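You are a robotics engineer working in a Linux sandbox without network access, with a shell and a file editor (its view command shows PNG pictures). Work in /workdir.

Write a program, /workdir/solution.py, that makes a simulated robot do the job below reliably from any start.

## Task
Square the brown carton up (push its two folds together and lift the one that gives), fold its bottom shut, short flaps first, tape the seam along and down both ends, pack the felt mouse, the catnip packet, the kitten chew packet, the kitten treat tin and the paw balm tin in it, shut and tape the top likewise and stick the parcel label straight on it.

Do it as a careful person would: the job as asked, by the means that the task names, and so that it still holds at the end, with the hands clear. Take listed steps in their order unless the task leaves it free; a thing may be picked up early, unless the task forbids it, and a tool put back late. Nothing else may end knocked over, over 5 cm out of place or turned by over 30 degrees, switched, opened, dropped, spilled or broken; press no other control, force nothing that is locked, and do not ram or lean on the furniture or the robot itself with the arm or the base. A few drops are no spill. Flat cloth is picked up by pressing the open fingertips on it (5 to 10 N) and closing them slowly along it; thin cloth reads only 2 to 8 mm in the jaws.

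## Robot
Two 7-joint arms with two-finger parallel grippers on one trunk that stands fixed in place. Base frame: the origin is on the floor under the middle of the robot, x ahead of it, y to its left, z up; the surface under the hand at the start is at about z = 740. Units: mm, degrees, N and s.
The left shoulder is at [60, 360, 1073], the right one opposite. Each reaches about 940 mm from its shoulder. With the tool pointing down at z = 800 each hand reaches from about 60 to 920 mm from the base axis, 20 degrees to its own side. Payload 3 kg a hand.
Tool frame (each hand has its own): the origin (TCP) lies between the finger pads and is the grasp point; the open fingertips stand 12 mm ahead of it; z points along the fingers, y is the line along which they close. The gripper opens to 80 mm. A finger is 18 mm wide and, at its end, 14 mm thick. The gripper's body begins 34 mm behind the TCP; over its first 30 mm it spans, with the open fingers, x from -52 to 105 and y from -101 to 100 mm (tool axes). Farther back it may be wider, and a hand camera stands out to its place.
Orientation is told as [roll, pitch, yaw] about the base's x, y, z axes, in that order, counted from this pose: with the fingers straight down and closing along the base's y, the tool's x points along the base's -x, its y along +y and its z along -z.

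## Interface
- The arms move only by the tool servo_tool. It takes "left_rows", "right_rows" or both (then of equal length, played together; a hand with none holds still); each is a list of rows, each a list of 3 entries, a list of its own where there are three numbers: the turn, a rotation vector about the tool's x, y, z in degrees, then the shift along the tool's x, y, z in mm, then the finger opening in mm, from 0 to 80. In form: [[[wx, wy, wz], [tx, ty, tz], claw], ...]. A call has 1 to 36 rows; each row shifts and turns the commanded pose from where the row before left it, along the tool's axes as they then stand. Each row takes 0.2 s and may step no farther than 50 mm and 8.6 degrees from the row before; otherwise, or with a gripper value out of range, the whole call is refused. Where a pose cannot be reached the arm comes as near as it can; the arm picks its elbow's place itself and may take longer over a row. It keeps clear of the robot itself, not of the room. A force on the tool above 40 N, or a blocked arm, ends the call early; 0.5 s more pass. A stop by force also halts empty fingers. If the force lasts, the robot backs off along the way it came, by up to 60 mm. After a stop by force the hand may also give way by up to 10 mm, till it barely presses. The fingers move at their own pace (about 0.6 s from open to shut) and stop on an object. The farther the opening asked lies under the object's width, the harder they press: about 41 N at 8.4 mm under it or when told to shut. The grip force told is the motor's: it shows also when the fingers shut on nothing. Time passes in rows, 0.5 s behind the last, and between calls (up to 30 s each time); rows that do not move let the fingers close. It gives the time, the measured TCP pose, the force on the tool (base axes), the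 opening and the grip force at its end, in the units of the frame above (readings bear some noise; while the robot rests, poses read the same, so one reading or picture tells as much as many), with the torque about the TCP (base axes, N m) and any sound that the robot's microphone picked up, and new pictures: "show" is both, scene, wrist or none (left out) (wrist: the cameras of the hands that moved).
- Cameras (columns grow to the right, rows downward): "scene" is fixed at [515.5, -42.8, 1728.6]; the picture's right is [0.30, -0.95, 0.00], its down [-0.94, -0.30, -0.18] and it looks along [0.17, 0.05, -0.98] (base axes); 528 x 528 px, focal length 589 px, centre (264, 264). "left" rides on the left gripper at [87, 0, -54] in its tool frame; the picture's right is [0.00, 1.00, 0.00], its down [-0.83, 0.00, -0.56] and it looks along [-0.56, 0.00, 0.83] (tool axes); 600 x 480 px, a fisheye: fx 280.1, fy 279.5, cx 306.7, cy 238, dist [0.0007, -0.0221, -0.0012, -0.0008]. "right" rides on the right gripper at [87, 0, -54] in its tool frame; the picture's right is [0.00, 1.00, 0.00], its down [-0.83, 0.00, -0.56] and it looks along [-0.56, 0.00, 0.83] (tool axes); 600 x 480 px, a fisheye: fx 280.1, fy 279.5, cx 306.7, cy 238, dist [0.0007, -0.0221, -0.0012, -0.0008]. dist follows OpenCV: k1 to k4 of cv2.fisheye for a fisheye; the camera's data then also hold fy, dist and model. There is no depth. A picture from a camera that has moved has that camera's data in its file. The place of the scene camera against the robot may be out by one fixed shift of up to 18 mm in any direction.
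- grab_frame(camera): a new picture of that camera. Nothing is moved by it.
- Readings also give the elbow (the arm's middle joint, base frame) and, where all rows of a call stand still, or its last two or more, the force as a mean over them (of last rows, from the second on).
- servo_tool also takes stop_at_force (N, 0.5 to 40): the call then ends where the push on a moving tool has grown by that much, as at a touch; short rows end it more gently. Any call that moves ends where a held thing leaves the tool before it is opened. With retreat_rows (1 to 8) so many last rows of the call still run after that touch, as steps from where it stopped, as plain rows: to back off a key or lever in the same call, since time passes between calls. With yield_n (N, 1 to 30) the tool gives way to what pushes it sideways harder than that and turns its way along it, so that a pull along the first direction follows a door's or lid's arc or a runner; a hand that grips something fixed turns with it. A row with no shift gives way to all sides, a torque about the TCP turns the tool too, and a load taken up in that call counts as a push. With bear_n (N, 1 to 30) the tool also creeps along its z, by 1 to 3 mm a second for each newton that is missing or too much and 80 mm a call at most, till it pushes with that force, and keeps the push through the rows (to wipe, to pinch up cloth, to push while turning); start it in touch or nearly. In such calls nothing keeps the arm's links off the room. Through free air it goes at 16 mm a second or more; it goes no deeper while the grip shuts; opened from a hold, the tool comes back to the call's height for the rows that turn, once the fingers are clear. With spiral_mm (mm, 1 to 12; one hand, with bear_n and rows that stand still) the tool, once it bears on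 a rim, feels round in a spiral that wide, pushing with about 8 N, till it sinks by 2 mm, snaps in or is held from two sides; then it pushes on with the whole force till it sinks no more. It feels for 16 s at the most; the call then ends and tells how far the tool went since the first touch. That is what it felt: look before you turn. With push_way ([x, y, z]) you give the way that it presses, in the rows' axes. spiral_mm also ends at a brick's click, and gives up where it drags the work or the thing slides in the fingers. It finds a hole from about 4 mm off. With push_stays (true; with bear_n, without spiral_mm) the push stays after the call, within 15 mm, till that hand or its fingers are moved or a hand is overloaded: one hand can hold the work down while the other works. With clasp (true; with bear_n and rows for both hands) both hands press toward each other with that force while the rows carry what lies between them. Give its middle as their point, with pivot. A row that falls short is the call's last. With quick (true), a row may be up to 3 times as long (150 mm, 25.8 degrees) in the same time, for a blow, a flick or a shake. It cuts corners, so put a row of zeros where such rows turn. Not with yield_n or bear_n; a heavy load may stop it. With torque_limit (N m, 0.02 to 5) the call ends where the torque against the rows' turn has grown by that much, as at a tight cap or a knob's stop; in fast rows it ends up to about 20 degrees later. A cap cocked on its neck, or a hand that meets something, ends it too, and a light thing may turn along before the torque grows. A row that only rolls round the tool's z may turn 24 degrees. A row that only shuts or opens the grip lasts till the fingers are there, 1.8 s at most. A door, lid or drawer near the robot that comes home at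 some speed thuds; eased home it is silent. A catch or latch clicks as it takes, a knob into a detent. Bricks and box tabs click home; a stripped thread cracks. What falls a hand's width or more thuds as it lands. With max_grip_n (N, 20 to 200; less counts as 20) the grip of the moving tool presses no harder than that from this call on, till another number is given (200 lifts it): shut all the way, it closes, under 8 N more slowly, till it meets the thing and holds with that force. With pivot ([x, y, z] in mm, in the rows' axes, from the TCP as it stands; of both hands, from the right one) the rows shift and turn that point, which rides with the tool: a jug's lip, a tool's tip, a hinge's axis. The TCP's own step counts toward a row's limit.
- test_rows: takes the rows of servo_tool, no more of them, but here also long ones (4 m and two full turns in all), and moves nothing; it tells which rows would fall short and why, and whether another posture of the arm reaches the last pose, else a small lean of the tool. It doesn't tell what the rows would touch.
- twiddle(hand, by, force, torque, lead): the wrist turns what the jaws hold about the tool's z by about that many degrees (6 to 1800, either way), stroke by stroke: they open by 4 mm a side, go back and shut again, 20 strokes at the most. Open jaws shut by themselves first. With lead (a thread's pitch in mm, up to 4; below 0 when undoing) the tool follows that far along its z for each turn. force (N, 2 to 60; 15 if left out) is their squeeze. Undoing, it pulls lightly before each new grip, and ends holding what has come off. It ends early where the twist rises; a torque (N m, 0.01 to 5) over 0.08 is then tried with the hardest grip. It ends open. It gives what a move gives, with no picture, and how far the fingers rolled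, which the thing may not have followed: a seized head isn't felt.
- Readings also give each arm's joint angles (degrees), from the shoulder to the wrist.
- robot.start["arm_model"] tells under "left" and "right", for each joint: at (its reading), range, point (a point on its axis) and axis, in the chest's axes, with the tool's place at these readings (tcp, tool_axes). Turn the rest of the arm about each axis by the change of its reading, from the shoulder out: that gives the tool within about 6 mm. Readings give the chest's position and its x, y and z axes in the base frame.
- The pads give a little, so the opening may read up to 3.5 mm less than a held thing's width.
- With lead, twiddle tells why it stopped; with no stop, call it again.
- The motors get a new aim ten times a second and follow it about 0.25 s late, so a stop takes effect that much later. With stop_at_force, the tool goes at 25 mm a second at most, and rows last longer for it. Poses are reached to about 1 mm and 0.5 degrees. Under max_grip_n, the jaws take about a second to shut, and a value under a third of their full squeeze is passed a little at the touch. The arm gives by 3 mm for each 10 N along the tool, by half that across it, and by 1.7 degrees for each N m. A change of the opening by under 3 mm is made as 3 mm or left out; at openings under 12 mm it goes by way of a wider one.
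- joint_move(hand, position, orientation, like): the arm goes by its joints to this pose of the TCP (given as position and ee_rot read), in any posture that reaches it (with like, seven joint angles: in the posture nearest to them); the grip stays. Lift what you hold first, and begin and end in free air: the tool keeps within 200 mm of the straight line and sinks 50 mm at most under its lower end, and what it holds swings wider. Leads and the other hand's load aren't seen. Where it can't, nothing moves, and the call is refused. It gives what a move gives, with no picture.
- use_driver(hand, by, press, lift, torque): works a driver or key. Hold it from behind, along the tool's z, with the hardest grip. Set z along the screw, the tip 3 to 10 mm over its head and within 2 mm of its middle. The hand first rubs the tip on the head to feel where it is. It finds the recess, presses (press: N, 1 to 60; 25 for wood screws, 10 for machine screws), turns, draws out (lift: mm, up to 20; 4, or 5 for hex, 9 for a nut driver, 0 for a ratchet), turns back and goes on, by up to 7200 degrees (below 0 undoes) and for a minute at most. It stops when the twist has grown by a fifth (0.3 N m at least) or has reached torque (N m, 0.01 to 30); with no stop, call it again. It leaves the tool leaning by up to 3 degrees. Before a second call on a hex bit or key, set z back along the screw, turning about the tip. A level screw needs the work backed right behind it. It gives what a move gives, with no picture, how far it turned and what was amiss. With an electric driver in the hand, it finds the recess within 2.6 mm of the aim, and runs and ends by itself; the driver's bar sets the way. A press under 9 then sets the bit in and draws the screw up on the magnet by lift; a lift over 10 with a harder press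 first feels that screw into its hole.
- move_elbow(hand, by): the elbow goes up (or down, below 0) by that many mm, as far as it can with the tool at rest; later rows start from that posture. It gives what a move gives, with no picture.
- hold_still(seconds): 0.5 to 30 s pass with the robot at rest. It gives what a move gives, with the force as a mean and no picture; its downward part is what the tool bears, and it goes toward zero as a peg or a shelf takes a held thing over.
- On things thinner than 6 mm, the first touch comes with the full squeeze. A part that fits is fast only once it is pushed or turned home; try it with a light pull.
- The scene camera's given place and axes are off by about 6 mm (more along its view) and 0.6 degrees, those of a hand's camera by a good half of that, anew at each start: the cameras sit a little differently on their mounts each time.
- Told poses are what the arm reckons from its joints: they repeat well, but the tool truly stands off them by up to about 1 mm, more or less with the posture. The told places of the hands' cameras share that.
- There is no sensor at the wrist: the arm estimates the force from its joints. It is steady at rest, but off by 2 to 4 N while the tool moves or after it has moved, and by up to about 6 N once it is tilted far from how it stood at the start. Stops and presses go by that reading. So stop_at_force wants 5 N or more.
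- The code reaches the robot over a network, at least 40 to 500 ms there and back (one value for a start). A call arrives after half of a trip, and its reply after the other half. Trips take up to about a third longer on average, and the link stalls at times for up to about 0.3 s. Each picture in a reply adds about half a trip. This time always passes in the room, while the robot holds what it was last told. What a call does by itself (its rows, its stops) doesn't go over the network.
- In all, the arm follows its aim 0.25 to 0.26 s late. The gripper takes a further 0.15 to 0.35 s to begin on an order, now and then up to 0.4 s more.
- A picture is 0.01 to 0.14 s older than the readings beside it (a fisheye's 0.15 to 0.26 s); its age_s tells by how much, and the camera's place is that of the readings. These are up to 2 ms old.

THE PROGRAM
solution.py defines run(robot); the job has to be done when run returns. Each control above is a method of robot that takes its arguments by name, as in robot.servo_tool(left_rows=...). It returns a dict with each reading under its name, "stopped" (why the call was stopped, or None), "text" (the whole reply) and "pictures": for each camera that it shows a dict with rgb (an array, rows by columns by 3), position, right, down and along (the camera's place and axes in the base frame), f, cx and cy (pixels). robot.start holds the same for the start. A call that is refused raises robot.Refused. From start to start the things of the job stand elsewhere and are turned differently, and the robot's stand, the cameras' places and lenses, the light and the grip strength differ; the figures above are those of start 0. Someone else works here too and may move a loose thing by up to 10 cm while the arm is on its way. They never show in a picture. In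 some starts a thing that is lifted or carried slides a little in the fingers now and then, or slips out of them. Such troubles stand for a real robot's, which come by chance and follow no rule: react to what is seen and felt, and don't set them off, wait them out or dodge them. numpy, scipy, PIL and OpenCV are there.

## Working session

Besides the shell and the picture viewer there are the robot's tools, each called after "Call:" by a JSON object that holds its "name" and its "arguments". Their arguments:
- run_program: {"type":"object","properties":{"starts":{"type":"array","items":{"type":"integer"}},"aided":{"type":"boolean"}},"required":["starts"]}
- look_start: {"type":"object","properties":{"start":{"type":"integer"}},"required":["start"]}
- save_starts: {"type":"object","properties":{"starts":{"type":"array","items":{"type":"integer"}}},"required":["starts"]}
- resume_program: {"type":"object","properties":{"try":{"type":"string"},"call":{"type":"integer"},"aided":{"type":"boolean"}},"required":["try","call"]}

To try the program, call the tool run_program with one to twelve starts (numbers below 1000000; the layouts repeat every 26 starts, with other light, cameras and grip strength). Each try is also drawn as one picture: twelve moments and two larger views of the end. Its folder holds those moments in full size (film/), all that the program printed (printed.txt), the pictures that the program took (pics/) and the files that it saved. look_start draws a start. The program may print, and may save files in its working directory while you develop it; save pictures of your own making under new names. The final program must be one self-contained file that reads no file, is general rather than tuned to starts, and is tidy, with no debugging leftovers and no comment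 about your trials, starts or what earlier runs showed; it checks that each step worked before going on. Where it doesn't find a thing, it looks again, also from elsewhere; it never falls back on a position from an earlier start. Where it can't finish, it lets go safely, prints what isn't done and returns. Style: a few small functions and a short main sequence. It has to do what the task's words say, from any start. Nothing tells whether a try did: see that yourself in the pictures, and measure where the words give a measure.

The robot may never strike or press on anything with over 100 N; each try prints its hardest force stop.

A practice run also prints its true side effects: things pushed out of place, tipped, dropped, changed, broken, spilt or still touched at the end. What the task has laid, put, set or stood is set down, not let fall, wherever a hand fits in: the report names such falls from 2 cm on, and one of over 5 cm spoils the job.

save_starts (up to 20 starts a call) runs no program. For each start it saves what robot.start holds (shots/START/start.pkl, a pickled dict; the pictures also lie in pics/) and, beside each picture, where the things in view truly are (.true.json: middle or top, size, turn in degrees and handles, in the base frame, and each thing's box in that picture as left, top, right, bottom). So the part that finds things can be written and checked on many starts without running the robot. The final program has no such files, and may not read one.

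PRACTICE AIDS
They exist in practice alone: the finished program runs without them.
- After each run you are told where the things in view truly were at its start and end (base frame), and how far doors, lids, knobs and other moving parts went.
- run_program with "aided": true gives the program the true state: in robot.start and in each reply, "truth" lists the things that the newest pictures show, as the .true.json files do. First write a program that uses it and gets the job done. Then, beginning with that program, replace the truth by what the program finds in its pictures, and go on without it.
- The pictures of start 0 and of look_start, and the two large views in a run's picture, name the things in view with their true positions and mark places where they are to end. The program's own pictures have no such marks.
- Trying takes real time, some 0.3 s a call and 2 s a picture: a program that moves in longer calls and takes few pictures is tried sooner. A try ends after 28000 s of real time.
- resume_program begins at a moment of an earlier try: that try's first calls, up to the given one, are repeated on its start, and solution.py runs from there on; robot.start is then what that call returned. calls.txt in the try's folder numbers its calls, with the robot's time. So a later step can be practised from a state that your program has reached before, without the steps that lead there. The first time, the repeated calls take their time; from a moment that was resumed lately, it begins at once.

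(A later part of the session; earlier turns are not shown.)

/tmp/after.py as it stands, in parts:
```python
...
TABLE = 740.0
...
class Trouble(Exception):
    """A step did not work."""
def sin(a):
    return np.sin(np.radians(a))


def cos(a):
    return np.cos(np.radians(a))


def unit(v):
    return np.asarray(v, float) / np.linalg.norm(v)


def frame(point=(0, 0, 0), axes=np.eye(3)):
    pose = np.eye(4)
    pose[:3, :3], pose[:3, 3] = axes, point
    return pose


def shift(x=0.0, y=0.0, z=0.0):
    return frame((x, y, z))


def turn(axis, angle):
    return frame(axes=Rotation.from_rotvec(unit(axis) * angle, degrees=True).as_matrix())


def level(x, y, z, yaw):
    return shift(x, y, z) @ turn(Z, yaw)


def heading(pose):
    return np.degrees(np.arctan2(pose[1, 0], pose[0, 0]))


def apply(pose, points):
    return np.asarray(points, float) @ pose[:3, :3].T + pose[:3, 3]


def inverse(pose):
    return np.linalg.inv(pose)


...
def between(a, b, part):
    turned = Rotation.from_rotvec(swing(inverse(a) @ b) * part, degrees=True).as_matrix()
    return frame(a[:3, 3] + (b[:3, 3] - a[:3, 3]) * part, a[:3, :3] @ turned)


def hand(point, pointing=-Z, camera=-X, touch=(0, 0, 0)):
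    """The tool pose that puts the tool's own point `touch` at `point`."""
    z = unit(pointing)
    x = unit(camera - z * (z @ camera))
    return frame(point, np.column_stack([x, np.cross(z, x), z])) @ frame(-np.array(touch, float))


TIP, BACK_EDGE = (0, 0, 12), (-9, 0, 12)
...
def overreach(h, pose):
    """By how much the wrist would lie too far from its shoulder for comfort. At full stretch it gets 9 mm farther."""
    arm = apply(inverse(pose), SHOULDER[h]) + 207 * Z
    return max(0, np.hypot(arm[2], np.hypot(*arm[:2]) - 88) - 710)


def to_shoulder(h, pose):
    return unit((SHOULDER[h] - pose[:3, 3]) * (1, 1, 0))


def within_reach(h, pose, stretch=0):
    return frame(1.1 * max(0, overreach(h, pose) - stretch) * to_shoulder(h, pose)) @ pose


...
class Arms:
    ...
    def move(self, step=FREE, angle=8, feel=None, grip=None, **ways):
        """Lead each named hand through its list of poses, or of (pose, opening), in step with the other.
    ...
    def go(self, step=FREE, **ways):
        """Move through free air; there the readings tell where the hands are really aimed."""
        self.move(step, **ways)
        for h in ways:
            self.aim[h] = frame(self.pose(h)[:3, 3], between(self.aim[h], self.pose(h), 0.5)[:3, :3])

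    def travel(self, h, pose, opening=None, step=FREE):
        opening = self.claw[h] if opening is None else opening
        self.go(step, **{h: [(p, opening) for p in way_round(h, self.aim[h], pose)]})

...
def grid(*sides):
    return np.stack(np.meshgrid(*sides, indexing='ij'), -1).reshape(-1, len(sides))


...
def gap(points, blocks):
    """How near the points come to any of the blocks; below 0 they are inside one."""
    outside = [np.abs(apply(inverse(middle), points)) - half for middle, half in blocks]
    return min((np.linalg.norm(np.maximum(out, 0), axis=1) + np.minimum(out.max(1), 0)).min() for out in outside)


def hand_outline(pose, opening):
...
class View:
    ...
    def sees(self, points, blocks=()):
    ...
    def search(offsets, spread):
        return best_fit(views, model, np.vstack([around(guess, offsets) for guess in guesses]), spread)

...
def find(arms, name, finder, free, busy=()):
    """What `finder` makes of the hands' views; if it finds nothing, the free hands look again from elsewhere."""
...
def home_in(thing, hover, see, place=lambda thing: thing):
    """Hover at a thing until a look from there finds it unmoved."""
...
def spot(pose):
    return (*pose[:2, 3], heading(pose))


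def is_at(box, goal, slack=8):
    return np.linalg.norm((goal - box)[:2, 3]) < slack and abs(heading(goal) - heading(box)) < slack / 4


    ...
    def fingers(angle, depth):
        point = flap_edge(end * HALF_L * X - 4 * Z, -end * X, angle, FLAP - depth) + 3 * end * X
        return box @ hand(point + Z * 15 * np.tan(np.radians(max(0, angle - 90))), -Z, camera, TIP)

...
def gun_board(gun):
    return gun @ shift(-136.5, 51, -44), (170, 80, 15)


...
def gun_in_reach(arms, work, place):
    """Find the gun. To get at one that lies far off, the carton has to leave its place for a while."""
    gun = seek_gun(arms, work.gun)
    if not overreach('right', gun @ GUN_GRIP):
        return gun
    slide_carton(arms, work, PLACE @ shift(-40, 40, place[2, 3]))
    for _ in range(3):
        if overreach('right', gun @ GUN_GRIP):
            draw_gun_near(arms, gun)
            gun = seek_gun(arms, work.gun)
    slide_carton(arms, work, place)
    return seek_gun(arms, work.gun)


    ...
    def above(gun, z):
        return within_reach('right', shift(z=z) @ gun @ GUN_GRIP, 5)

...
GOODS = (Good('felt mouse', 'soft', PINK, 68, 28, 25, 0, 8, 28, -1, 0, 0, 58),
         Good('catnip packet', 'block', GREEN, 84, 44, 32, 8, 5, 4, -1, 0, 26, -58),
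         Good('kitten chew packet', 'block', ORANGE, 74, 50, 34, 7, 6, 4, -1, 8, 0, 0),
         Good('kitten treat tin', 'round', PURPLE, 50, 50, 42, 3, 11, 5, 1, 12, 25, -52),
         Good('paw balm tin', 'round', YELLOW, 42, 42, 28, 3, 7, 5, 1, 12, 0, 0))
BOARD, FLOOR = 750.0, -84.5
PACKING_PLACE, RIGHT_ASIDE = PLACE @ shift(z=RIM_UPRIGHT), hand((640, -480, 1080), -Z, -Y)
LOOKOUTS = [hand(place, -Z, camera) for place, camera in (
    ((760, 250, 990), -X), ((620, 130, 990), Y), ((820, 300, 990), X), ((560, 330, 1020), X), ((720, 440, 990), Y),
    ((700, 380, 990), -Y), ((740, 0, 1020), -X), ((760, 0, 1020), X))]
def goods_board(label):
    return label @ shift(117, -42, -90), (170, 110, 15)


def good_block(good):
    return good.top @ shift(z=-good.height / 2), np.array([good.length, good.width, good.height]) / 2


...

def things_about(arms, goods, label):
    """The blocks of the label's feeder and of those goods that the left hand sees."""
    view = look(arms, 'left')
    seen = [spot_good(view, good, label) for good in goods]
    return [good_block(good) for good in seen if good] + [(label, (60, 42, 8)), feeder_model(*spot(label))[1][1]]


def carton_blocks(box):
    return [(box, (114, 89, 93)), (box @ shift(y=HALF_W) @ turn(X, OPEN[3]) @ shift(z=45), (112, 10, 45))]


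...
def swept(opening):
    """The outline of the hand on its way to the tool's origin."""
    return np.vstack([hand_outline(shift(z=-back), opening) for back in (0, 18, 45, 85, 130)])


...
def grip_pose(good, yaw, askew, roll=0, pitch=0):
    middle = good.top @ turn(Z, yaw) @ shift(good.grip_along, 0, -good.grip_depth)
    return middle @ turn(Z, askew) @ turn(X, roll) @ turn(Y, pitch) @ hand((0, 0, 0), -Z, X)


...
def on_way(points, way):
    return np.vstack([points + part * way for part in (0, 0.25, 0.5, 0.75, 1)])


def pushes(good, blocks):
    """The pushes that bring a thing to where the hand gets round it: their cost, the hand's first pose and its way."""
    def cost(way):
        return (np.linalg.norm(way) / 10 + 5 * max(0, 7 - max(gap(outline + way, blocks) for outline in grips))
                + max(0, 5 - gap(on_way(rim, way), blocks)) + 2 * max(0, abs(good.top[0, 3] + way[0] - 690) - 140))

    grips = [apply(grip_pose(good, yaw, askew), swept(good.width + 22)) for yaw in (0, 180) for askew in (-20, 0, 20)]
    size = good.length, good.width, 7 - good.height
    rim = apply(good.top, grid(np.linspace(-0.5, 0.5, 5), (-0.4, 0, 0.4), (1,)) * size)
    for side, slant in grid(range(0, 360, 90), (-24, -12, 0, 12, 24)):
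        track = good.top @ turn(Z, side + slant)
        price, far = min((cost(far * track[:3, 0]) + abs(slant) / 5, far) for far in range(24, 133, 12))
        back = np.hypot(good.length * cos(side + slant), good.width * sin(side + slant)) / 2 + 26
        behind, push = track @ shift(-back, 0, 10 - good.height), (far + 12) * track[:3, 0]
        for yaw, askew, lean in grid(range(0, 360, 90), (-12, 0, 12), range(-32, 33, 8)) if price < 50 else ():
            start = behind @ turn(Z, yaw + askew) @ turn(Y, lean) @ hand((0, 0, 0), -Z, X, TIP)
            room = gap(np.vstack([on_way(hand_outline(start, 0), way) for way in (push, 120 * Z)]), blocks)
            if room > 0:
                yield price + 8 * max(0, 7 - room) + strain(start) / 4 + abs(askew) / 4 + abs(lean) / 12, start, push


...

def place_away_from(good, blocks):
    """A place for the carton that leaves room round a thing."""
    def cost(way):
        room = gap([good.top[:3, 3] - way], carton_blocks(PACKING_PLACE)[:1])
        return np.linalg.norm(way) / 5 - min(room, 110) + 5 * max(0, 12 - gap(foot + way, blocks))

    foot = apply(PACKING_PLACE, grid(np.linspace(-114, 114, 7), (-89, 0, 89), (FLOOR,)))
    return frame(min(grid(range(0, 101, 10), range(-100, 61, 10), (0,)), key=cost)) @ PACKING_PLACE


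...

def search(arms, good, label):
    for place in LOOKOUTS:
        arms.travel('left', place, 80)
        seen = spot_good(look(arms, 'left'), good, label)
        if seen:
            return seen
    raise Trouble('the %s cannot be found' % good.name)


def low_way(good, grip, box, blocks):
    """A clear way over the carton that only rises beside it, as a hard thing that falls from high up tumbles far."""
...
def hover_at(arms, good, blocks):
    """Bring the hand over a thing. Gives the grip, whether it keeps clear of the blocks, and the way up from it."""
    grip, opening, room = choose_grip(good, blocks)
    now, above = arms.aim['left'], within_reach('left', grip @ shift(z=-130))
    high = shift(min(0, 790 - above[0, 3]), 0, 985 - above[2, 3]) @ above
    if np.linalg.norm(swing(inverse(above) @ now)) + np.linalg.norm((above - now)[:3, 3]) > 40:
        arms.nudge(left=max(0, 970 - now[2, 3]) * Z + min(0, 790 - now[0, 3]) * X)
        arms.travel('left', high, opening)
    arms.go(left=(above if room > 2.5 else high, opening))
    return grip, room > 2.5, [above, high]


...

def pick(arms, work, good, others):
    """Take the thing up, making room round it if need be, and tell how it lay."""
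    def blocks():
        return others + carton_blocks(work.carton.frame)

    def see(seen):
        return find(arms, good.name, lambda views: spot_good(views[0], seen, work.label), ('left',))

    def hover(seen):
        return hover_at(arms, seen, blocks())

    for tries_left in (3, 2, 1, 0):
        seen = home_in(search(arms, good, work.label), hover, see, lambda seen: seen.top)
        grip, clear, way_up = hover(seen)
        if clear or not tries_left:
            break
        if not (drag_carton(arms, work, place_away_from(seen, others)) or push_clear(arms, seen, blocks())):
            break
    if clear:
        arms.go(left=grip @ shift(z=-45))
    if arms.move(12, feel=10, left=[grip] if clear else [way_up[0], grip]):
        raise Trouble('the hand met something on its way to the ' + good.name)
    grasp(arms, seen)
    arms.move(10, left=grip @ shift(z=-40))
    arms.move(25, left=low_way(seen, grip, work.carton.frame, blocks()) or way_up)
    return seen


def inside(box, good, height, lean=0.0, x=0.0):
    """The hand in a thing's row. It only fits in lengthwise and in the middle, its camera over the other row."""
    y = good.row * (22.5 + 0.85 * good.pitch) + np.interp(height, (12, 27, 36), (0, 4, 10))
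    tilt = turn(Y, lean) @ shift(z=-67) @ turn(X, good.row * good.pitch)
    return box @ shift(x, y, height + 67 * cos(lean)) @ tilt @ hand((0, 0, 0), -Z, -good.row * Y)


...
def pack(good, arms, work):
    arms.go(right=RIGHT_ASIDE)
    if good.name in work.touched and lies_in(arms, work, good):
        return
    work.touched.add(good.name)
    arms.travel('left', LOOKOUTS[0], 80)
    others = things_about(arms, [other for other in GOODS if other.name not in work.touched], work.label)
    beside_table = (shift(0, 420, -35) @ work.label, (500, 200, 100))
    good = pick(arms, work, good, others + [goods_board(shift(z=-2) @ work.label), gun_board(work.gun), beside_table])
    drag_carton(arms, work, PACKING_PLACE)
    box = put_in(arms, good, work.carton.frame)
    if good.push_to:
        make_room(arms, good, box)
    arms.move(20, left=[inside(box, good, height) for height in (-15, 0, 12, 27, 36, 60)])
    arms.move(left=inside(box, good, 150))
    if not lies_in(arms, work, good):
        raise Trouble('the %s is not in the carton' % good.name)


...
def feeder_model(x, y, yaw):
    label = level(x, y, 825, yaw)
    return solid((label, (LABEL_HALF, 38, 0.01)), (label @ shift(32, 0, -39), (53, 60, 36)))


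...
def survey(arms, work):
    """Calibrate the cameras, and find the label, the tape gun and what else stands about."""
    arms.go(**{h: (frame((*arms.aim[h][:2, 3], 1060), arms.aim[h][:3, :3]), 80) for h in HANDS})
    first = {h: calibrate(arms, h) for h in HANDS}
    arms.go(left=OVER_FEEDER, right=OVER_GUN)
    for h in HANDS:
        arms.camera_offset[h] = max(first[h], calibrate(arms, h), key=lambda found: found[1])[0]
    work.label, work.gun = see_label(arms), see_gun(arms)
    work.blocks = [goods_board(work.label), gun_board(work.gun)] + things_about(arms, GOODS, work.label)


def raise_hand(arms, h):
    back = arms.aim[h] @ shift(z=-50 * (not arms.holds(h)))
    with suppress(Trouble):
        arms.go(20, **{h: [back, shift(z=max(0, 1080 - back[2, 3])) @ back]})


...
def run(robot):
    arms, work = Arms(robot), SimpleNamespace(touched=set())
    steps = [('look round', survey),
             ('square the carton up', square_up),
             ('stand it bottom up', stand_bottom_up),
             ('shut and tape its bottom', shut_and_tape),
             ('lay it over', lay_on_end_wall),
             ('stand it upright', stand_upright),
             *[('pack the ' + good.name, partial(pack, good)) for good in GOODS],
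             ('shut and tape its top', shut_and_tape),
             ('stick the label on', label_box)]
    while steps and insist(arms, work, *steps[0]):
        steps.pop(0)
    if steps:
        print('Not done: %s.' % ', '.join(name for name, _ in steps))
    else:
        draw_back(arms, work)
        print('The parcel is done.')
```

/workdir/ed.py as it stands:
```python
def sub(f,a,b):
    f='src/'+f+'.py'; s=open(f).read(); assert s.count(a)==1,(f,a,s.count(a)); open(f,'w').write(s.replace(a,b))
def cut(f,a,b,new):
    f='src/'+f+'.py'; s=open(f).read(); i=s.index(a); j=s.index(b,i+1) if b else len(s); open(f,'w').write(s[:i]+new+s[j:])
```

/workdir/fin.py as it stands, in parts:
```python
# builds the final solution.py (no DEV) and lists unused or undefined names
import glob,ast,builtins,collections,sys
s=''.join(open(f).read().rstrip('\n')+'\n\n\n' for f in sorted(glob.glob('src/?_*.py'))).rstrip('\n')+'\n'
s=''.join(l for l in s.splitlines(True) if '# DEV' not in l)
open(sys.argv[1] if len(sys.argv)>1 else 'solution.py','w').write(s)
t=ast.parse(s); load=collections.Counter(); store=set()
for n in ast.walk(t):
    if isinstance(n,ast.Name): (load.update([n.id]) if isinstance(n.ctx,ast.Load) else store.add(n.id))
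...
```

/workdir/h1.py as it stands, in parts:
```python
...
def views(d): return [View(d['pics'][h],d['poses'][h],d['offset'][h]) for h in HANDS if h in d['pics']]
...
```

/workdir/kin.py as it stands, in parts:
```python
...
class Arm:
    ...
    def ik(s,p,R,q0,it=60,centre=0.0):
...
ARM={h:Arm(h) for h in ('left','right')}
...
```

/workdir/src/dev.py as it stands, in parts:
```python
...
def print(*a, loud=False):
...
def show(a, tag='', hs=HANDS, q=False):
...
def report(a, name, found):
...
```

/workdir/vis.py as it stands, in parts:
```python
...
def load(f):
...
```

```bash
cd /workdir && cat ed.py && cat > e1.py <<'E'
from ed import *
sub('e_pack','''def things_about(arms, goods, label):
    """The blocks of the label's feeder and of those goods that the left hand sees."""
    view = look(arms, 'left')
    seen = [spot_good(view, good, label) for good in goods]
    return [good_block(good) for good in seen if good] + [(label, (60, 42, 8)), feeder_model(*spot(label))[1][1]]
''','''def things_about(goods, label):
    """The blocks of the label's feeder and of those goods that were seen."""
    return [good_block(good) for good in goods if good] + [(label, (60, 42, 8)), feeder_model(*spot(label))[1][1]]


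def fixtures(work):
    beside_table = (shift(0, 420, -35) @ work.label, (500, 200, 100))
    return [goods_board(shift(z=-2) @ work.label), gun_board(work.gun), beside_table]
''')
sub('e_pack','''def search(arms, good, label):
    for place in LOOKOUTS:
        arms.travel('left', place, 80)
        seen = spot_good(look(arms, 'left'), good, label)
        report(arms, good.name, seen and seen.top)  # DEV
        if seen:
            return seen
    raise Trouble('the %s cannot be found' % good.name)
''','''def search(arms, work, good):
    """Look from place to place for a thing and for those that still wait. Gives it and the blocks round it."""
    goods = [good] + [other for other in GOODS if other.name not in work.touched]
    seen = [None] * len(goods)
    for place in LOOKOUTS:
        if not all(seen):
            arms.travel('left', place, 80)
            view = look(arms, 'left')
            seen = [before or spot_good(view, sought, work.label) for before, sought in zip(seen, goods)]
            report(arms, good.name, seen[0] and seen[0].top)  # DEV
    if not seen[0]:
        raise Trouble('the %s cannot be found' % good.name)
    return seen[0], things_about(seen[1:], work.label) + fixtures(work)
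''')
sub('e_pack','''    high = shift(min(0, 790 - above[0, 3]), 0, 985 - above[2, 3]) @ above
''','''    high = within_reach('left', shift(min(0, 790 - above[0, 3]), 0, 985 - above[2, 3]) @ above)
''')
sub('e_pack','def pick(arms, work, good, others):','def pick(arms, work, good):')
sub('e_pack','''        seen = home_in(search(arms, good, work.label), hover, see, lambda seen: seen.top)
''','''        seen, others = search(arms, work, good)
        seen = home_in(seen, hover, see, lambda seen: seen.top)
''')
sub('e_pack','''    arms.travel('left', LOOKOUTS[0], 80)
    others = things_about(arms, [other for other in GOODS if other.name not in work.touched], work.label)
    beside_table = (shift(0, 420, -35) @ work.label, (500, 200, 100))
    good = pick(arms, work, good, others + [goods_board(shift(z=-2) @ work.label), gun_board(work.gun), beside_table])
''','''    good = pick(arms, work, good)
''')
sub('z_main','''    work.blocks = [goods_board(work.label), gun_board(work.gun)] + things_about(arms, GOODS, work.label)
''','''    view = look(arms, 'left')
    goods = [spot_good(view, good, work.label) for good in GOODS]
    work.blocks = [goods_board(work.label), gun_board(work.gun)] + things_about(goods, work.label)
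''')
sub('z_main','''[back, shift(z=max(0, 1080 - back[2, 3])) @ back]})''','''[back, within_reach(h, shift(z=max(0, 1080 - back[2, 3])) @ back)]})''')
E
python3 e1.py; python3 fin.py /tmp/after.py
cat > st.py <<'E'
import sys,pickle,traceback,os
exec(open(os.environ.get('SRC','/tmp/after.py')).read())
from kin import ARM
np.set_printoptions(precision=0,suppress=True,linewidth=220)
L=pickle.load(open('layouts.pkl','rb'))
class Fake(Arms):
    def __init__(s,W):
        s.W=W; s.p={'left':hand((560,-130,985),-Z,Y),'right':RIGHT_ASIDE}; s.aim=dict(s.p); s.claw={'left':80,'right':40}; s.w=80; s.q=np.array([0,10,0,110,0,60,0.]); s.events=[]; s.held=False
        for k in np.linspace(0,1,12):
            P=between(hand((600,380,1100)),s.p['left'],k); s.q,e=ARM['left'].ik(P[:3,3],P[:3,:3],s.q,40,0.3)
    def pose(s,h): return s.p[h]
    def width(s,h): return s.w
    def call(s,control,left_rows=(),stop_at_force=None,**k):
        W=s.W; text=''
        for w,t,c in left_rows:
            P=s.p['left']@frame(t,Rotation.from_rotvec(w,degrees=True).as_matrix())
            q,e=ARM['left'].ik(P[:3,3],P[:3,:3],s.q,14,0.3)
            if e>2: q,e=ARM['left'].ik(P[:3,3],P[:3,:3],q,100)
            s.q=q
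            if e>2.5: text='short by'; s.events.append('short %d over %d q%s'%(e,overreach('left',P),q))
            out=hand_outline(P,s.w if s.held else c)
            g=gap(out,W.blocks+carton_blocks(W.work.carton.frame))
            if g<-2:
                if stop_at_force: s.events.append('touch'); return {'stopped':'touch','text':''}
                if not s.events or not s.events[-1].startswith('HIT'): s.events.append('HIT %d %s %s'%(g,P[:3,3],[f.name for f in traceback.extract_stack()][-5:-2]))
            if c==0 and P[2,3]<790:
                for _ in range(9):
                    if gap(out,[good_block(W.good)])<0 and abs((P-s.p['left'])[2,3])<0.5: W.good=W.good._replace(top=frame(unit((P-s.p['left'])[:3,3]+1e-9))@W.good.top)
            s.p['left']=P
            if not s.held: s.w=c
        return {'stopped':None,'text':text}
def look(a,h): return None
def spot_good(v,g,l): return W.good if g.name==W.good.name else W.others[g.name]
def grasp(a,g):
    d=np.linalg.norm((a.p['left']-W.good.top)[:2,3])
    if d>25: raise Trouble('missed by %d'%d)
    a.held=True; a.w=g.width; a.claw['left']=g.width-4
def drag_carton(a,work,goal):
    if is_at(work.carton.frame,goal,30): return False
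    work.carton=SimpleNamespace(frame=goal); a.events.append('drag'); return True
_pc=push_clear
def push_clear(a,g,b):
    r=_pc(a,g,b); a.events.append('push %s'%(W.good.top-g.top)[:2,3] if r else 'nopush'); return r
mode=sys.argv[1]
for seed in eval(sys.argv[2]):
    rng=np.random.default_rng(seed); lay=L[rng.integers(26)]; i=rng.choice(5,p=[.4,.2,.15,.15,.1] if mode=='move' else None)
    if 'parcel label' not in lay or any(g.name not in lay for g in GOODS): continue
    c=lay['parcel label']; label=level(*c['centre'][:2],825,c['yaw']+90); gun=level(800,-400,779,0)
    if 'blue tape gun' in lay: gun=level(*lay['blue tape gun']['centre'][:2],779,0)@shift(141.5,-50.5)
    goods=[g._replace(top=level(*lay[g.name]['centre'][:2],750+g.height,lay[g.name]['yaw'])) for g in GOODS]
    work=SimpleNamespace(label=label,gun=gun,touched={g.name for g in GOODS[:i+1]},carton=SimpleNamespace(frame=PACKING_PLACE),missed=[])
    blocks=[good_block(g) for g in goods[i+1:]]+[feeder_model(*spot(label))[1][1]]
    g=goods[i]
    while 1:
        if mode=='move':
            a=rng.uniform(0,360); n=g._replace(top=shift(*rng.uniform(20,100)*np.array([cos(a),sin(a)]))@g.top@turn(Z,rng.normal()*6))
        else:
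            n=g._replace(width=g.height,height=g.width) if i and rng.random()<.35 else g
            p=g.top[:2,3]+rng.random()*(np.array([640,60])-g.top[:2,3])+rng.normal(size=2)*55
            n=n._replace(top=level(*p,750+n.height,rng.uniform(0,360)))
        m,h=good_block(n); P=apply(m,grid(np.linspace(-1,1,7),np.linspace(-1,1,7),(0,))*h*(0.8 if g.shape!='block' else 1))
        on=gap([(*n.top[:2,3],TABLE)],[goods_board(label)])<0
        if gap(P,blocks+carton_blocks(PACKING_PLACE)[:1])>0 and (on or mode!='move' and gap(P*(1,1,0)+TABLE*Z,[goods_board(label)])>0): break
    if not on: n=n._replace(top=shift(z=-10)@n.top)
    W=SimpleNamespace(good=n,others={g.name:g for g in goods},blocks=blocks+[goods_board(label),(label,(57,38,1))],work=work)
    a=Fake(W); res='ok'
    try: pick(a,work,GOODS[i])
    except Trouble as why: res='FAIL %s %s'%(why,[f.name for f in traceback.extract_tb(why.__traceback__)][1:-1])
    print(seed,g.name.split()[-2],np.array(spot(n.top)),n.height,'lab',label[:2,3],res,a.events[:5],flush=True)
E
(OMP_NUM_THREADS=1 timeout 500 python3 st.py move "range(0,90)" > /tmp/s1.txt 2>&1 &); OMP_NUM_THREADS=1 timeout 500 python3 st.py move "range(90,180)" > /tmp/s2.txt 2>&1; sleep 5; cat /tmp/s1.txt /tmp/s2.txt | wc -l; cat /tmp/s1.txt /tmp/s2.txt | grep -v "ok \[\]$" | cut -c1-260
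```

```text
def sub(f,a,b):
    f='src/'+f+'.py'; s=open(f).read(); assert s.count(a)==1,(f,a,s.count(a)); open(f,'w').write(s.replace(a,b))
def cut(f,a,b,new):
    f='src/'+f+'.py'; s=open(f).read(); i=s.index(a); j=s.index(b,i+1) if b else len(s); open(f,'w').write(s[:i]+new+s[j:])
unused {'__init__', '_'} undefined set()
1644 lines; longest 120 ; over 130: 0
[(27, 'pick'), (26, 'move'), (26, 'edge_profiles'), (23, 'shut_long_flaps'), (23, 'lay_on_end_wall'), (22, 'stick_label'), (22, 'spot_good'), (22, 'put_in')]
176
3 felt [614. 199.  -1.] 25 lab [589. 299.] ok ['push [85. -2.]']
6 felt [627. 160.  -8.] 25 lab [583. 247.] ok ['push [ 84. -11.]']
10 felt [575. 217.  -5.] 25 lab [583. 297.] ok ['push [115. -34.]']
11 catnip [818. 300. -90.] 32 lab [583. 297.] ok ['push [  0. -19.]']
17 felt [615. 155. -11.] 25 lab [583. 297.] ok ['push [47. -9.]']
25 felt [677. 176.   0.] 25 lab [589. 252.] FAIL the hand met something on its way to the felt mouse [] ['nopush', 'touch']
26 felt [643. 102.  -2.] 25 lab [633. 247.] FAIL the hand met something on its way to the felt mouse [] ["HIT -4 [592. 128. 842.] ['push_clear', 'push_clear', 'go']", 'touch', 'touch', "HIT -4 [611. 119. 839.] ['push_clear', 'push_clear', 'go']", 'push [0. 0.]
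29 catnip [812. 287. -93.] 32 lab [583. 297.] ok ['push [ -1. -20.]']
33 catnip [920. 241. -97.] 32 lab [633. 247.] FAIL a pose was out of reach ['pick', 'push_clear', 'push_clear', 'travel', 'go'] ['short 11 over 14 q[-6. 63. 24. 41.  0. 63.  4.]', 'short 21 over 22 q[-5. 63. 22. 41.  0. 63. -3.]', 'short 29 over 29 q[ -4.  63.
38 felt [607. 195.   1.] 25 lab [583. 297.] ok ['push [ 82. -17.]']
43 felt [618. 155.   6.] 25 lab [589. 252.] ok ['push [ 82. -27.]']
46 felt [587. 122.   1.] 25 lab [589. 252.] ok ["HIT -4 [666. 106. 832.] ['push_clear', 'push_clear', 'go']", 'push [134. -27.]']
49 catnip [807. 361. -89.] 32 lab [583. 347.] ok ['push [-1. 44.]']
51 felt [710. 261.  -2.] 25 lab [633. 347.] ok ['push [49. -2.]']
52 catnip [816. 310. -86.] 32 lab [583. 297.] ok ['push [  1. -19.]']
60 felt [625. 201.   3.] 25 lab [583. 297.] ok ['push [ 71. -11.]']
67 felt [617. 169.   9.] 25 lab [583. 297.] ok ['push [84. -5.]']
70 chew [767. 275. -93.] 34 lab [633. 247.] ok ['push [ 3. 49.]']
71 catnip [817. 300. -84.] 32 lab [583. 297.] ok ['push [  4. -32.]']
74 catnip [872. 263. -87.] 32 lab [639. 251.] ok ['push [-35. 129.]']
83 felt [614. 222.   4.] 25 lab [583. 297.] ok ['push [107. -15.]']
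90 chew [749. 259. -95.] 34 lab [633. 247.] FAIL a pose was out of reach ['pick', 'push_clear', 'push_clear'] ['short 3 over 12 q[ 9. 81.  8. 29. -0. 93. 19.]', 'short 10 over 14 q[ 8. 74.  8. 41. -0. 88. 19.]', 'short 12 over 15 q[ 8. 74.  8. 41. -0. 88. 19.]
92 felt [633. 161.  -2.] 25 lab [583. 247.] ok ['push [73. -3.]']
111 felt [588. 120.   1.] 25 lab [583. 247.] ok ["HIT -3 [667. 103. 812.] ['push_clear', 'push_clear', 'go']", 'push [134. -26.]']
114 felt [591. 204.   7.] 25 lab [583. 297.] ok ['push [106. -32.]']
122 felt [685. 149.  -6.] 25 lab [633. 247.] ok ['push [ 46. -15.]']
123 felt [667. 207.   6.] 25 lab [583. 297.] ok ['push [49.  5.]']
127 felt [664. 152.   3.] 25 lab [589. 252.] ok ['push [36. -6.]']
130 felt [643. 222.   0.] 25 lab [583. 297.] ok ['push [84.  1.]', "HIT -2 [727. 223. 777.] ['<module>', 'pick']"]
131 chew [721. 259. -81.] 34 lab [583. 247.] ok ['push [ 4. 76.]']
135 felt [698. 208.  -0.] 25 lab [583. 247.] ok ['push [ -0. -73.]']
137 felt [598. 154.  -3.] 25 lab [583. 247.] ok ['push [ 93. -26.]']
144 felt [703. 249.   1.] 25 lab [633. 347.] ok ['push [47. -9.]']
146 felt [669. 144.   4.] 25 lab [633. 247.] ok ['push [ 75. -10.]']
149 felt [771. 298.   5.] 25 lab [633. 347.] FAIL a pose was out of reach ['pick', 'push_clear', 'push_clear'] ['short 4 over 13 q[ 12.  84. -15.  25.  -0.  90. -41.]']
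162 felt [634. 106.  10.] 25 lab [589. 252.] FAIL the hand met something on its way to the felt mouse [] ['nopush', 'touch']
163 felt [612. 122.   5.] 25 lab [583. 247.] ok ['push [116. -39.]']
164 felt [639. 197.   3.] 25 lab [583. 297.] ok ['push [59. -9.]']
167 chew [723. 300. -97.] 34 lab [583. 297.] ok ['push [21. 61.]']
168 felt [645. 195. -10.] 25 lab [583. 297.] ok ['push [47. -8.]']
177 felt [752. 195.   5.] 25 lab [633. 247.] ok ['push [ -7. -61.]']
178 felt [742. 175.   3.] 25 lab [583. 297.] ok ['push [-24.   9.]']
```

```bash
cd /workdir && cat > e1.py <<'E'
from ed import *
cut('e_pack','def pushes(good, blocks):','def place_away_from','''def tracks(good, blocks):
    """The ways along which a thing may be pushed to where the hand gets round it: their cost, frame and length."""
    def cost(way):
        return (np.linalg.norm(way) / 10 + 5 * max(0, 7 - max(gap(outline + way, blocks) for outline in grips))
                + max(0, 5 - gap(on_way(rim, way), blocks)) + 2 * max(0, abs(good.top[0, 3] + way[0] - 690) - 140))

    grips = [apply(grip_pose(good, yaw, askew), swept(good.width + 22)) for yaw in (0, 180) for askew in (-20, 0, 20)]
    size = good.length, good.width, 7 - good.height
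    rim = apply(good.top, grid(np.linspace(-0.5, 0.5, 5), (-0.4, 0, 0.4), (1,)) * size)
    for side, slant in grid(range(0, 360, 90), (-24, -12, 0, 12, 24)):
        track = good.top @ turn(Z, side + slant)
        price, far = min((cost(far * track[:3, 0]) + abs(slant) / 5, far) for far in range(24, 133, 12))
        back = np.hypot(good.length * cos(side + slant), good.width * sin(side + slant)) / 2 + 26
        yield price, track @ shift(-back, 0, 10 - good.height), far + 12


def choose_push(good, blocks):
    """The best push that is in reach and keeps the hand clear, if there is one: the hand's first pose and its last."""
    best, least = None, np.inf
    for price, behind, far in sorted(tracks(good, blocks), key=lambda track: track[0]):
        push = far * behind[:3, 0]
        for yaw, askew, lean in grid(range(0, 360, 90), (-12, 0, 12), range(-32, 33, 8)) if price < least else ():
            start = behind @ turn(Z, yaw + askew) @ turn(Y, lean) @ hand((0, 0, 0), -Z, X, TIP)
            ends = start, frame(push) @ start
            room = gap(np.vstack([on_way(hand_outline(start, 0), way) for way in (push, 120 * Z)]), blocks)
            cost = price + 8 * max(0, 7 - room) + max(map(strain, ends)) / 4 + abs(askew) / 4 + abs(lean) / 12
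            if cost < least and room > 0 and all(overreach('left', end) < 5 for end in ends):
                best, least = ends, cost
    print('   push', least, best and (best[0][:3, 3], best[1][:3, 3], heading(best[0]), best[0][:3, 2]))  # DEV
    return best


def push_clear(arms, good, blocks):
    """Push a thing that the hand cannot get round into the open, with shut fingers. Tells if there was a way."""
    def above(pose, z):
        return within_reach('left', shift(z=z) @ pose, 5)

    push = choose_push(good, blocks)
    if not push:
        return False
    start, end = push
    arms.go(left=above(arms.aim['left'], max(0, 990 - arms.aim['left'][2, 3])))
    arms.travel('left', above(start, 220), 0)
    arms.go(20, left=above(start, 70))
    if not arms.move(6, feel=7, left=start) or (arms.aim['left'] - start)[2, 3] < 10:
        show(arms, 'behind %s' % start[:3, 3], ('left',), q=True)  # DEV
        arms.move(5, feel=8, left=end @ inverse(start) @ arms.aim['left'])
    show(arms, 'pushed', ('left',), q=True)  # DEV
    eased = frame(4 * unit((start - end)[:3, 3])) @ arms.aim['left']
    arms.go(20, left=[eased, above(eased, 220)])
    return True


''')
cut('e_pack','def pick(arms, work, good):','def inside(','''def get_at(arms, work, good):
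    """Hover at the thing. If the hand has no room there, or has failed there twice, the carton or the thing is moved."""
    def see(seen):
        return find(arms, good.name, lambda views: spot_good(views[0], seen, work.label), ('left',))

    for tries_left in (3, 2, 1, 0):
        seen, others = search(arms, work, good)
        blocks = others + carton_blocks(work.carton.frame)
        seen = home_in(seen, lambda seen: hover_at(arms, seen, blocks), see, lambda seen: seen.top)
        grip, clear, way_up = hover_at(arms, seen, blocks)
        failures = sum(np.linalg.norm((seen.top - top)[:3, 3]) < 8 for top in work.tried)
        if clear and failures < 2 or not tries_left:
            break
        if not (drag_carton(arms, work, place_away_from(seen, others)) or push_clear(arms, seen, blocks)):
            break
    return seen, blocks, grip, clear, way_up


def pick(arms, work, good):
    """Take the thing up, and tell how it lay."""
    seen, blocks, grip, clear, way_up = get_at(arms, work, good)
    work.tried.append(seen.top)
    if clear:
        arms.go(left=grip @ shift(z=-45))
    if arms.move(12, feel=10, left=[grip] if clear else [way_up[0], grip]):
        raise Trouble('the hand met something on its way to the ' + good.name)
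    grasp(arms, seen)
    arms.move(10, left=grip @ shift(z=-40))
    arms.move(25, left=low_way(seen, grip, work.carton.frame, blocks) or way_up)
    return seen


''')
sub('z_main','SimpleNamespace(touched=set())','SimpleNamespace(touched=set(), tried=[])')
E
python3 e1.py; python3 fin.py /tmp/after.py; sed -i 's/missed=\[\]/tried=[]/' st.py
(OMP_NUM_THREADS=1 timeout 560 python3 st.py move "[25,26,33,90,149,162]+list(range(180,260))" > /tmp/s1.txt 2>&1 &); OMP_NUM_THREADS=1 timeout 560 python3 st.py drop "range(1000,1090)" > /tmp/s2.txt 2>&1; sleep 5; wc -l /tmp/s1.txt /tmp/s2.txt; head -6 /tmp/s1.txt | cut -c1-250;  cat /tmp/s1.txt /tmp/s2.txt | grep "FAIL\|HIT\|Error" | cut -c1-260
```

```text
unused {'__init__', '_'} undefined set()
1661 lines; longest 121 ; over 130: 0
[(26, 'move'), (26, 'edge_profiles'), (23, 'shut_long_flaps'), (23, 'lay_on_end_wall'), (22, 'stick_label'), (22, 'spot_good'), (22, 'put_in'), (22, 'bend_creases')]
  57 /tmp/s1.txt
  90 /tmp/s2.txt
 147 total
25 felt [677. 176.   0.] 25 lab [589. 252.] ok ["HIT -3 [653. 109. 811.] ['push_clear', 'push_clear', 'go']", 'push [ -44. -100.]']
26 felt [643. 102.  -2.] 25 lab [633. 247.] FAIL the hand met something on its way to the felt mouse [] ["HIT -4 [592. 128. 842.] ['push_clear', 'push_clear', 'go']", 'touch', "HIT -2 [589. 130. 839.] ['push_clear', 'push_clear', 'go']", 'push [0. 0.
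33 catnip [920. 241. -97.] 32 lab [633. 247.] FAIL missed by 48 ['pick'] ['push [  2. -26.]', 'push [  2. -26.]', 'push [18. -2.]']
90 chew [749. 259. -95.] 34 lab [633. 247.] ok ['push [-15. 124.]']
149 felt [771. 298.   5.] 25 lab [633. 347.] ok ['push [65. 36.]']
162 felt [634. 106.  10.] 25 lab [589. 252.] ok ["HIT -4 [638. 108. 812.] ['push_clear', 'push_clear', 'go']", 'push [-48.   1.]', "HIT -6 [668.  91. 832.] ['push_clear', 'push_clear', 'go']", 'push [127. -31.]']
25 felt [677. 176.   0.] 25 lab [589. 252.] ok ["HIT -3 [653. 109. 811.] ['push_clear', 'push_clear', 'go']", 'push [ -44. -100.]']
26 felt [643. 102.  -2.] 25 lab [633. 247.] FAIL the hand met something on its way to the felt mouse [] ["HIT -4 [592. 128. 842.] ['push_clear', 'push_clear', 'go']", 'touch', "HIT -2 [589. 130. 839.] ['push_clear', 'push_clear', 'go']", 'push [0. 0.]', "HIT -
33 catnip [920. 241. -97.] 32 lab [633. 247.] FAIL missed by 48 ['pick'] ['push [  2. -26.]', 'push [  2. -26.]', 'push [18. -2.]']
162 felt [634. 106.  10.] 25 lab [589. 252.] ok ["HIT -4 [638. 108. 812.] ['push_clear', 'push_clear', 'go']", 'push [-48.   1.]', "HIT -6 [668.  91. 832.] ['push_clear', 'push_clear', 'go']", 'push [127. -31.]']
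193 felt [655. 106.  13.] 25 lab [633. 247.] ok ["HIT -2 [645. 110. 812.] ['push_clear', 'push_clear', 'go']", 'push [-61.  12.]', 'push [24.  0.]', 'push [-24.  -0.]']
225 catnip [902. 247. -95.] 32 lab [633. 247.] FAIL missed by 26 ['pick'] ['push [ -2. -25.]', 'push [  3. -26.]', 'push [ 18. -10.]']
1012 catnip [919. 225. -96.] 32 lab [583. 297.] FAIL the hand met something on its way to the catnip packet [] ['push [  3. -28.]', 'nopush', 'touch']
1014 chew [661.  28.  -1.] 34 lab [583. 247.] FAIL a pose was out of reach ['pick', 'get_at', 'push_clear', 'push_clear', 'travel', 'go'] ["HIT -3 [734.  -1. 821.] ['push_clear', 'push_clear', 'go']", 'push [127. -59.]', 'short 4 over 13 q[ 26.  67.   0.  25. 
1020 chew [643.  -3. 167.] 34 lab [633. 247.] FAIL the hand met something on its way to the kitten chew packet [] ["HIT -8 [644.  21. 801.] ['push_clear', 'push_clear', 'go']", 'push [ -0. -19.]', 'nopush', 'touch']
1027 felt [713. -35.  15.] 25 lab [633. 247.] FAIL the hand met something on its way to the felt mouse [] ['nopush', 'touch']
```

```bash
cd /workdir && pkill -f st.py; cat > e1.py <<'E'
from ed import *
sub('a_base','''    return frame(1.1 * max(0, overreach(h, pose) - stretch) * to_shoulder(h, pose)) @ pose
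''','''    for _ in range(3):
        pose = frame(1.1 * max(0, overreach(h, pose) - stretch) * to_shoulder(h, pose)) @ pose
    return pose
''')
sub('e_pack','''    return np.vstack([points + part * way for part in (0, 0.25, 0.5, 0.75, 1)])''','''    return np.vstack([points + part * way for part in np.linspace(0, 1, 7)])''')
sub('e_pack','''            ends = start, frame(push) @ start
            room = gap(np.vstack([on_way(hand_outline(start, 0), way) for way in (push, 120 * Z)]), blocks)
''','''            ends, outline = (start, frame(push) @ start), hand_outline(start, 0)
            room = gap(np.vstack([on_way(outline, push), on_way([*outline, *outline + push], 120 * Z)]), blocks)
''')
sub('e_pack','''    """Hover at the thing. If the hand has no room there, or has failed there twice, the carton or the thing is moved."""''','''    """Hover at the thing. Where the hand has no room, or has failed twice, the carton or the thing is moved first."""''')
sub('e_pack','on_way([*outline, *outline + push], 120 * Z)]), blocks)','on_way(np.vstack([outline, outline + push]), 120 * Z)]), blocks)')
sub('e_pack','''            room = gap(np.vstack([on_way(outline, push), on_way(np.vstack([outline, outline + push]), 120 * Z)]), blocks)
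''','''            upward = on_way(outline, 120 * Z)
            room = gap(np.vstack([upward, on_way(outline, push), upward + push]), blocks)
''')
E
python3 e1.py; python3 fin.py /tmp/after.py
python3 - <<'E'
s=open('/workdir/st.py').read()
s=s.replace("g=gap(out,W.blocks+carton_blocks(W.work.carton.frame))","cb=carton_blocks(W.work.carton.frame); g=gap(out,W.blocks+[(cb[0][0],(112,87,90)),(cb[1][0],(110,3,43))])")
s=s.replace("if gap(P,blocks+","if (mode!='move' or np.linalg.norm(n.top[:2,3]-(60,360))<np.linalg.norm(g.top[:2,3]-(60,360))+10) and gap(P,blocks+")
open('/workdir/st.py','w').write(s)
E
(OMP_NUM_THREADS=1 timeout 560 python3 st.py move "[25,26,162,193]+list(range(260,360))" > /tmp/s1.txt 2>&1 &); OMP_NUM_THREADS=1 timeout 560 python3 st.py drop "[1012,1014,1020,1027]+list(range(1090,1200))" > /tmp/s2.txt 2>&1; sleep 5; wc -l /tmp/s1.txt /tmp/s2.txt;  cat /tmp/s1.txt /tmp/s2.txt | grep "FAIL\|HIT\|Error" | cut -c1-260
```

```text
unused {'__init__', '_'} undefined set()
1664 lines; longest 120 ; over 130: 0
[(26, 'move'), (26, 'edge_profiles'), (23, 'shut_long_flaps'), (23, 'lay_on_end_wall'), (22, 'stick_label'), (22, 'spot_good'), (22, 'put_in'), (22, 'bend_creases')]
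   70 /tmp/s1.txt
  114 /tmp/s2.txt
  184 total
25 felt [677. 176.   0.] 25 lab [589. 252.] FAIL the hand met something on its way to the felt mouse [] ['push [-0. 19.]', 'push [-9. 19.]', 'nopush', 'touch']
282 felt [652. 224.  -2.] 25 lab [583. 297.] ok ['push [72. -2.]', "HIT -2 [731. 220. 786.] ['<module>', 'pick']"]
1012 catnip [919. 225. -96.] 32 lab [583. 297.] FAIL the hand met something on its way to the catnip packet [] ['push [  3. -28.]', 'nopush', 'touch']
1014 chew [661.  28.  -1.] 34 lab [583. 247.] FAIL the hand met something on its way to the kitten chew packet [] ['push [ -0. -21.]', 'nopush', 'touch']
1020 chew [643.  -3. 167.] 34 lab [633. 247.] FAIL the hand met something on its way to the kitten chew packet [] ['nopush', 'touch']
1027 felt [713. -35.  15.] 25 lab [633. 247.] FAIL the hand met something on its way to the felt mouse [] ['nopush', 'touch']
1091 felt [545. 186. -79.] 25 lab [583. 247.] FAIL a pose was out of reach ['pick', 'get_at', 'home_in', '<lambda>', 'hover_at', 'travel', 'go'] ['short 11 over 0 q[ 66.   7. -32. 125. -28.  60. 119.]']
1098 chew [616.  24. -29.] 34 lab [589. 252.] FAIL the hand met something on its way to the kitten chew packet [] ['nopush', 'touch']
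1132 felt [589.  58. 150.] 25 lab [589. 299.] FAIL the hand met something on its way to the felt mouse [] ['push [ -2. -19.]', 'nopush', 'touch']
1150 chew [632.  35. 169.] 34 lab [583. 297.] FAIL the hand met something on its way to the kitten chew packet [] ['push [-13. -19.]', 'nopush', 'touch']
1169 felt [609.  37. -52.] 25 lab [583. 297.] FAIL the hand met something on its way to the felt mouse [] ['nopush', 'touch']
1170 felt [604.  30. -15.] 25 lab [583. 247.] FAIL the hand met something on its way to the felt mouse [] ['nopush', 'touch']
```

```bash
cd /workdir && cat > k55.py <<'E'
import pickle,glob
exec(open('/tmp/after.py').read())
np.set_printoptions(precision=0,suppress=True,linewidth=220)
G={}
for run in sorted(glob.glob('runs/*_start*')):
    ck=sorted(glob.glob(run+'/ck*.pkl'))
    if len(ck)<8: continue
    st=int(run.split('start')[1])%26
    s=pickle.load(open(ck[-1],'rb'))[1]
    if 'gun' in s: G[st]=(s['gun'],s['label'])
pickle.dump(G,open('guns.pkl','wb'))
L=pickle.load(open('layouts.pkl','rb'))
foot = apply(PACKING_PLACE, grid(np.linspace(-114, 114, 7), (-89, 0, 89), (FLOOR,)))
for k in sorted(G): print(k,np.array(spot(G[k][0])),np.array(spot(G[k][1])),gun_board(G[k][0])[0][:3,3],round(gap(foot,[gun_board(G[k][0])])),round(gap(foot,[goods_board(G[k][1])])),L[k].get('blue tape gun',{}).get('centre'), [n for n in L[k] if not n.startswith(('brown','felt','cat','kitten','paw','parcel','label','blue'))])
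E
python3 k55.py; grep -l dragged runs/*/log.txt
```

```text
0 [ 889. -459.   17.] [583. 297.   0.] [ 744. -450.  735.] 148 140 [740.0, -451.0, 779.0] ['goods board', 'tea towel']
1 [ 829. -399.    5.] [583. 347.  -1.] [ 689. -359.  735.] 43 189 [687.0, -361.0, 779.0] ['tape gun board', 'goods board']
2 [ 831. -477.    2.] [587. 251.  -1.] [ 692. -431.  735.] 115 96 [687.0, -432.0, 779.0] ['tape gun board', 'goods board']
3 [ 815. -412.   10.] [582. 297.  -0.] [ 672. -385.  735.] 68 140 [669.0, -387.0, 779.0] ['tape gun board', 'goods board']
4 [ 811. -472.    9.] [582. 297.   0.] [ 668. -443.  735.] 125 139 [665.0, -445.0, 779.0] ['goods board', 'tape gun board']
5 [ 845. -529.  -10.] [640. 248.   0.] [ 719. -456.  735.] 125 112 [717.0, -454.0, 779.0] ['tea towel', 'ironing board', 'tape gun board', 'goods board']
6 [ 795. -426.    3.] [580. 296.  -0.] [ 656. -381.  735.] 64 139 [653.0, -383.0, 779.0] ['tape gun board', 'goods board']
7 [ 799. -456.  -10.] [580. 346.   0.] [ 674. -381.  735.] 58 188 [671.0, -382.0, 779.0] ['tape gun board', 'goods board']
8 [ 978. -426.   10.] [634. 345.  -0.] [ 834. -400.  735.] 112 201 [831.0, -402.0, 779.0] ['goods board', 'tape gun board']
9 [ 898. -455.   -1.] [634. 346.  -0.] [ 762. -402.  735.] 83 202 [759.0, -402.0, 779.0] ['tape gun board', 'goods board']
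10 [ 906. -506.   -5.] [582. 296.  -0.] [ 775. -443.  735.] 113 139 [771.0, -442.0, 779.0] ['goods board', 'tape gun board']
11 [ 822. -536.    0.] [582. 248.  -0.] [ 685. -486.  735.] 168 92 [682.0, -484.0, 779.0] ['tape gun board', 'goods board']
12 [ 859. -563.   -6.] [583. 246.  -0.] [ 728. -499.  735.] 173 90 [724.0, -497.0, 779.0] ['tape gun board', 'goods board']
13 [ 907. -505.   19.] [589. 252.   0.] [ 762. -500.  735.] 202 98 None ['goods board']
14 [ 827. -523.  -11.] [580. 298.  -0.] [ 702. -448.  735.] 118 140 None ['goods board']
15 [ 890. -556.   -6.] [583. 247.   0.] [ 760. -492.  735.] 164 91 None ['goods board']
16 [ 858. -497.   -5.] [633. 247.   0.] [ 727. -434.  735.] 109 108 None ['tea towel', 'ironing board']
17 [ 856. -510.    8.] [631. 246.  -0.] [ 713. -480.  735.] 168 107 None ['goods board']
18 [ 906. -499.    1.] [582. 297.  -0.] [ 769. -449.  735.] 133 139 None []
19 [ 868. -517.   -6.] [583. 296.  -0.] [ 737. -452.  735.] 126 139 None ['goods board']
20 [ 829. -423.    9.] [582. 294.   0.] [ 686. -394.  735.] 78 137 None ['goods board']
21 [ 807. -496.   -5.] [589. 300.  -0.] [ 676. -432.  735.] 112 144 None ['goods board']
22 [ 855. -518.    0.] [633. 246.   0.] [ 718. -467.  735.] 150 107 None []
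23 [ 839. -439.   12.] [583. 298.   0.] [ 695. -418.  735.] 104 141 None ['tea towel', 'goods board']
24 [ 842. -508.   -1.] [582. 295.   0.] [ 706. -454.  735.] 136 138 None []
25 [ 801. -489.    2.] [582. 297.   0.] [ 662. -444.  735.] 126 139 None []
runs/080_start49/log.txt
runs/099_start64/log.txt
runs/103_start86/log.txt
```

View /workdir/runs/124_start1006/pics/297_scene.png

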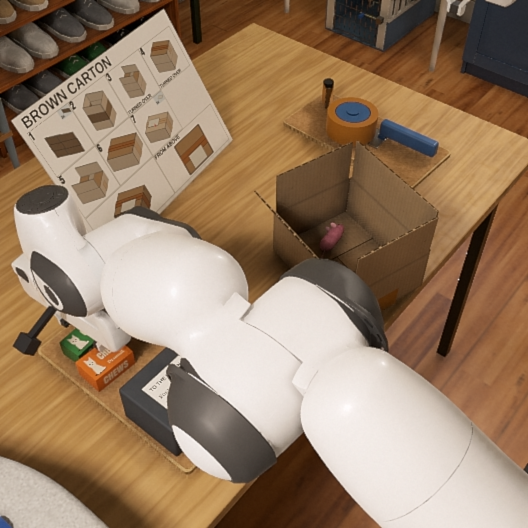

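```bash
cd /workdir && grep -c drag /tmp/s2.txt; grep drag /tmp/s2.txt | head -5; cat > k56.py <<'E'
import pickle,glob
exec(open('/tmp/after.py').read())
np.set_printoptions(precision=0,suppress=True,linewidth=220)
G=pickle.load(open('guns.pkl','rb'))
for k in (0,1,11):
  gun,label=G[k]; work=SimpleNamespace(gun=gun,label=label)
  for p in ((604,30),(661,28),(713,-35),(643,102),(667,82)):
    g=GOODS[0]._replace(top=level(*p,765,0))
    print(k,p,gap([g.top[:3,3]],carton_blocks(PACKING_PLACE)[:1]),(place_away_from(g,things_about([],label)+fixtures(work))-PACKING_PLACE)[:3,3])
E
python3 k56.py
```

```text
2
1182 treat [806. -31. -41.] 50 lab [583. 247.] ok ['drag']
1191 felt [666.  -0. -73.] 25 lab [587. 252.] ok ['drag']
0 (604, 30) 55.12189331044709 [  0. -60.   0.]
0 (661, 28) 72.73765623843838 [  0. -40.   0.]
0 (713, -35) 31.322068581860933 [  0. -90.   0.]
0 (643, 102) 136.1185475967336 [0. 0. 0.]
0 (667, 82) 125.53317862083145 [0. 0. 0.]
1 (604, 30) 55.12189331044709 [  0. -30.   0.]
1 (661, 28) 72.73765623843838 [  0. -30.   0.]
1 (713, -35) 31.322068581860933 [  0. -30.   0.]
1 (643, 102) 136.1185475967336 [0. 0. 0.]
1 (667, 82) 125.53317862083145 [0. 0. 0.]
11 (604, 30) 55.12189331044709 [  0. -60.   0.]
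11 (661, 28) 72.73765623843838 [  0. -40.   0.]
11 (713, -35) 31.322068581860933 [  0. -90.   0.]
11 (643, 102) 136.1185475967336 [0. 0. 0.]
11 (667, 82) 125.53317862083145 [0. 0. 0.]
```

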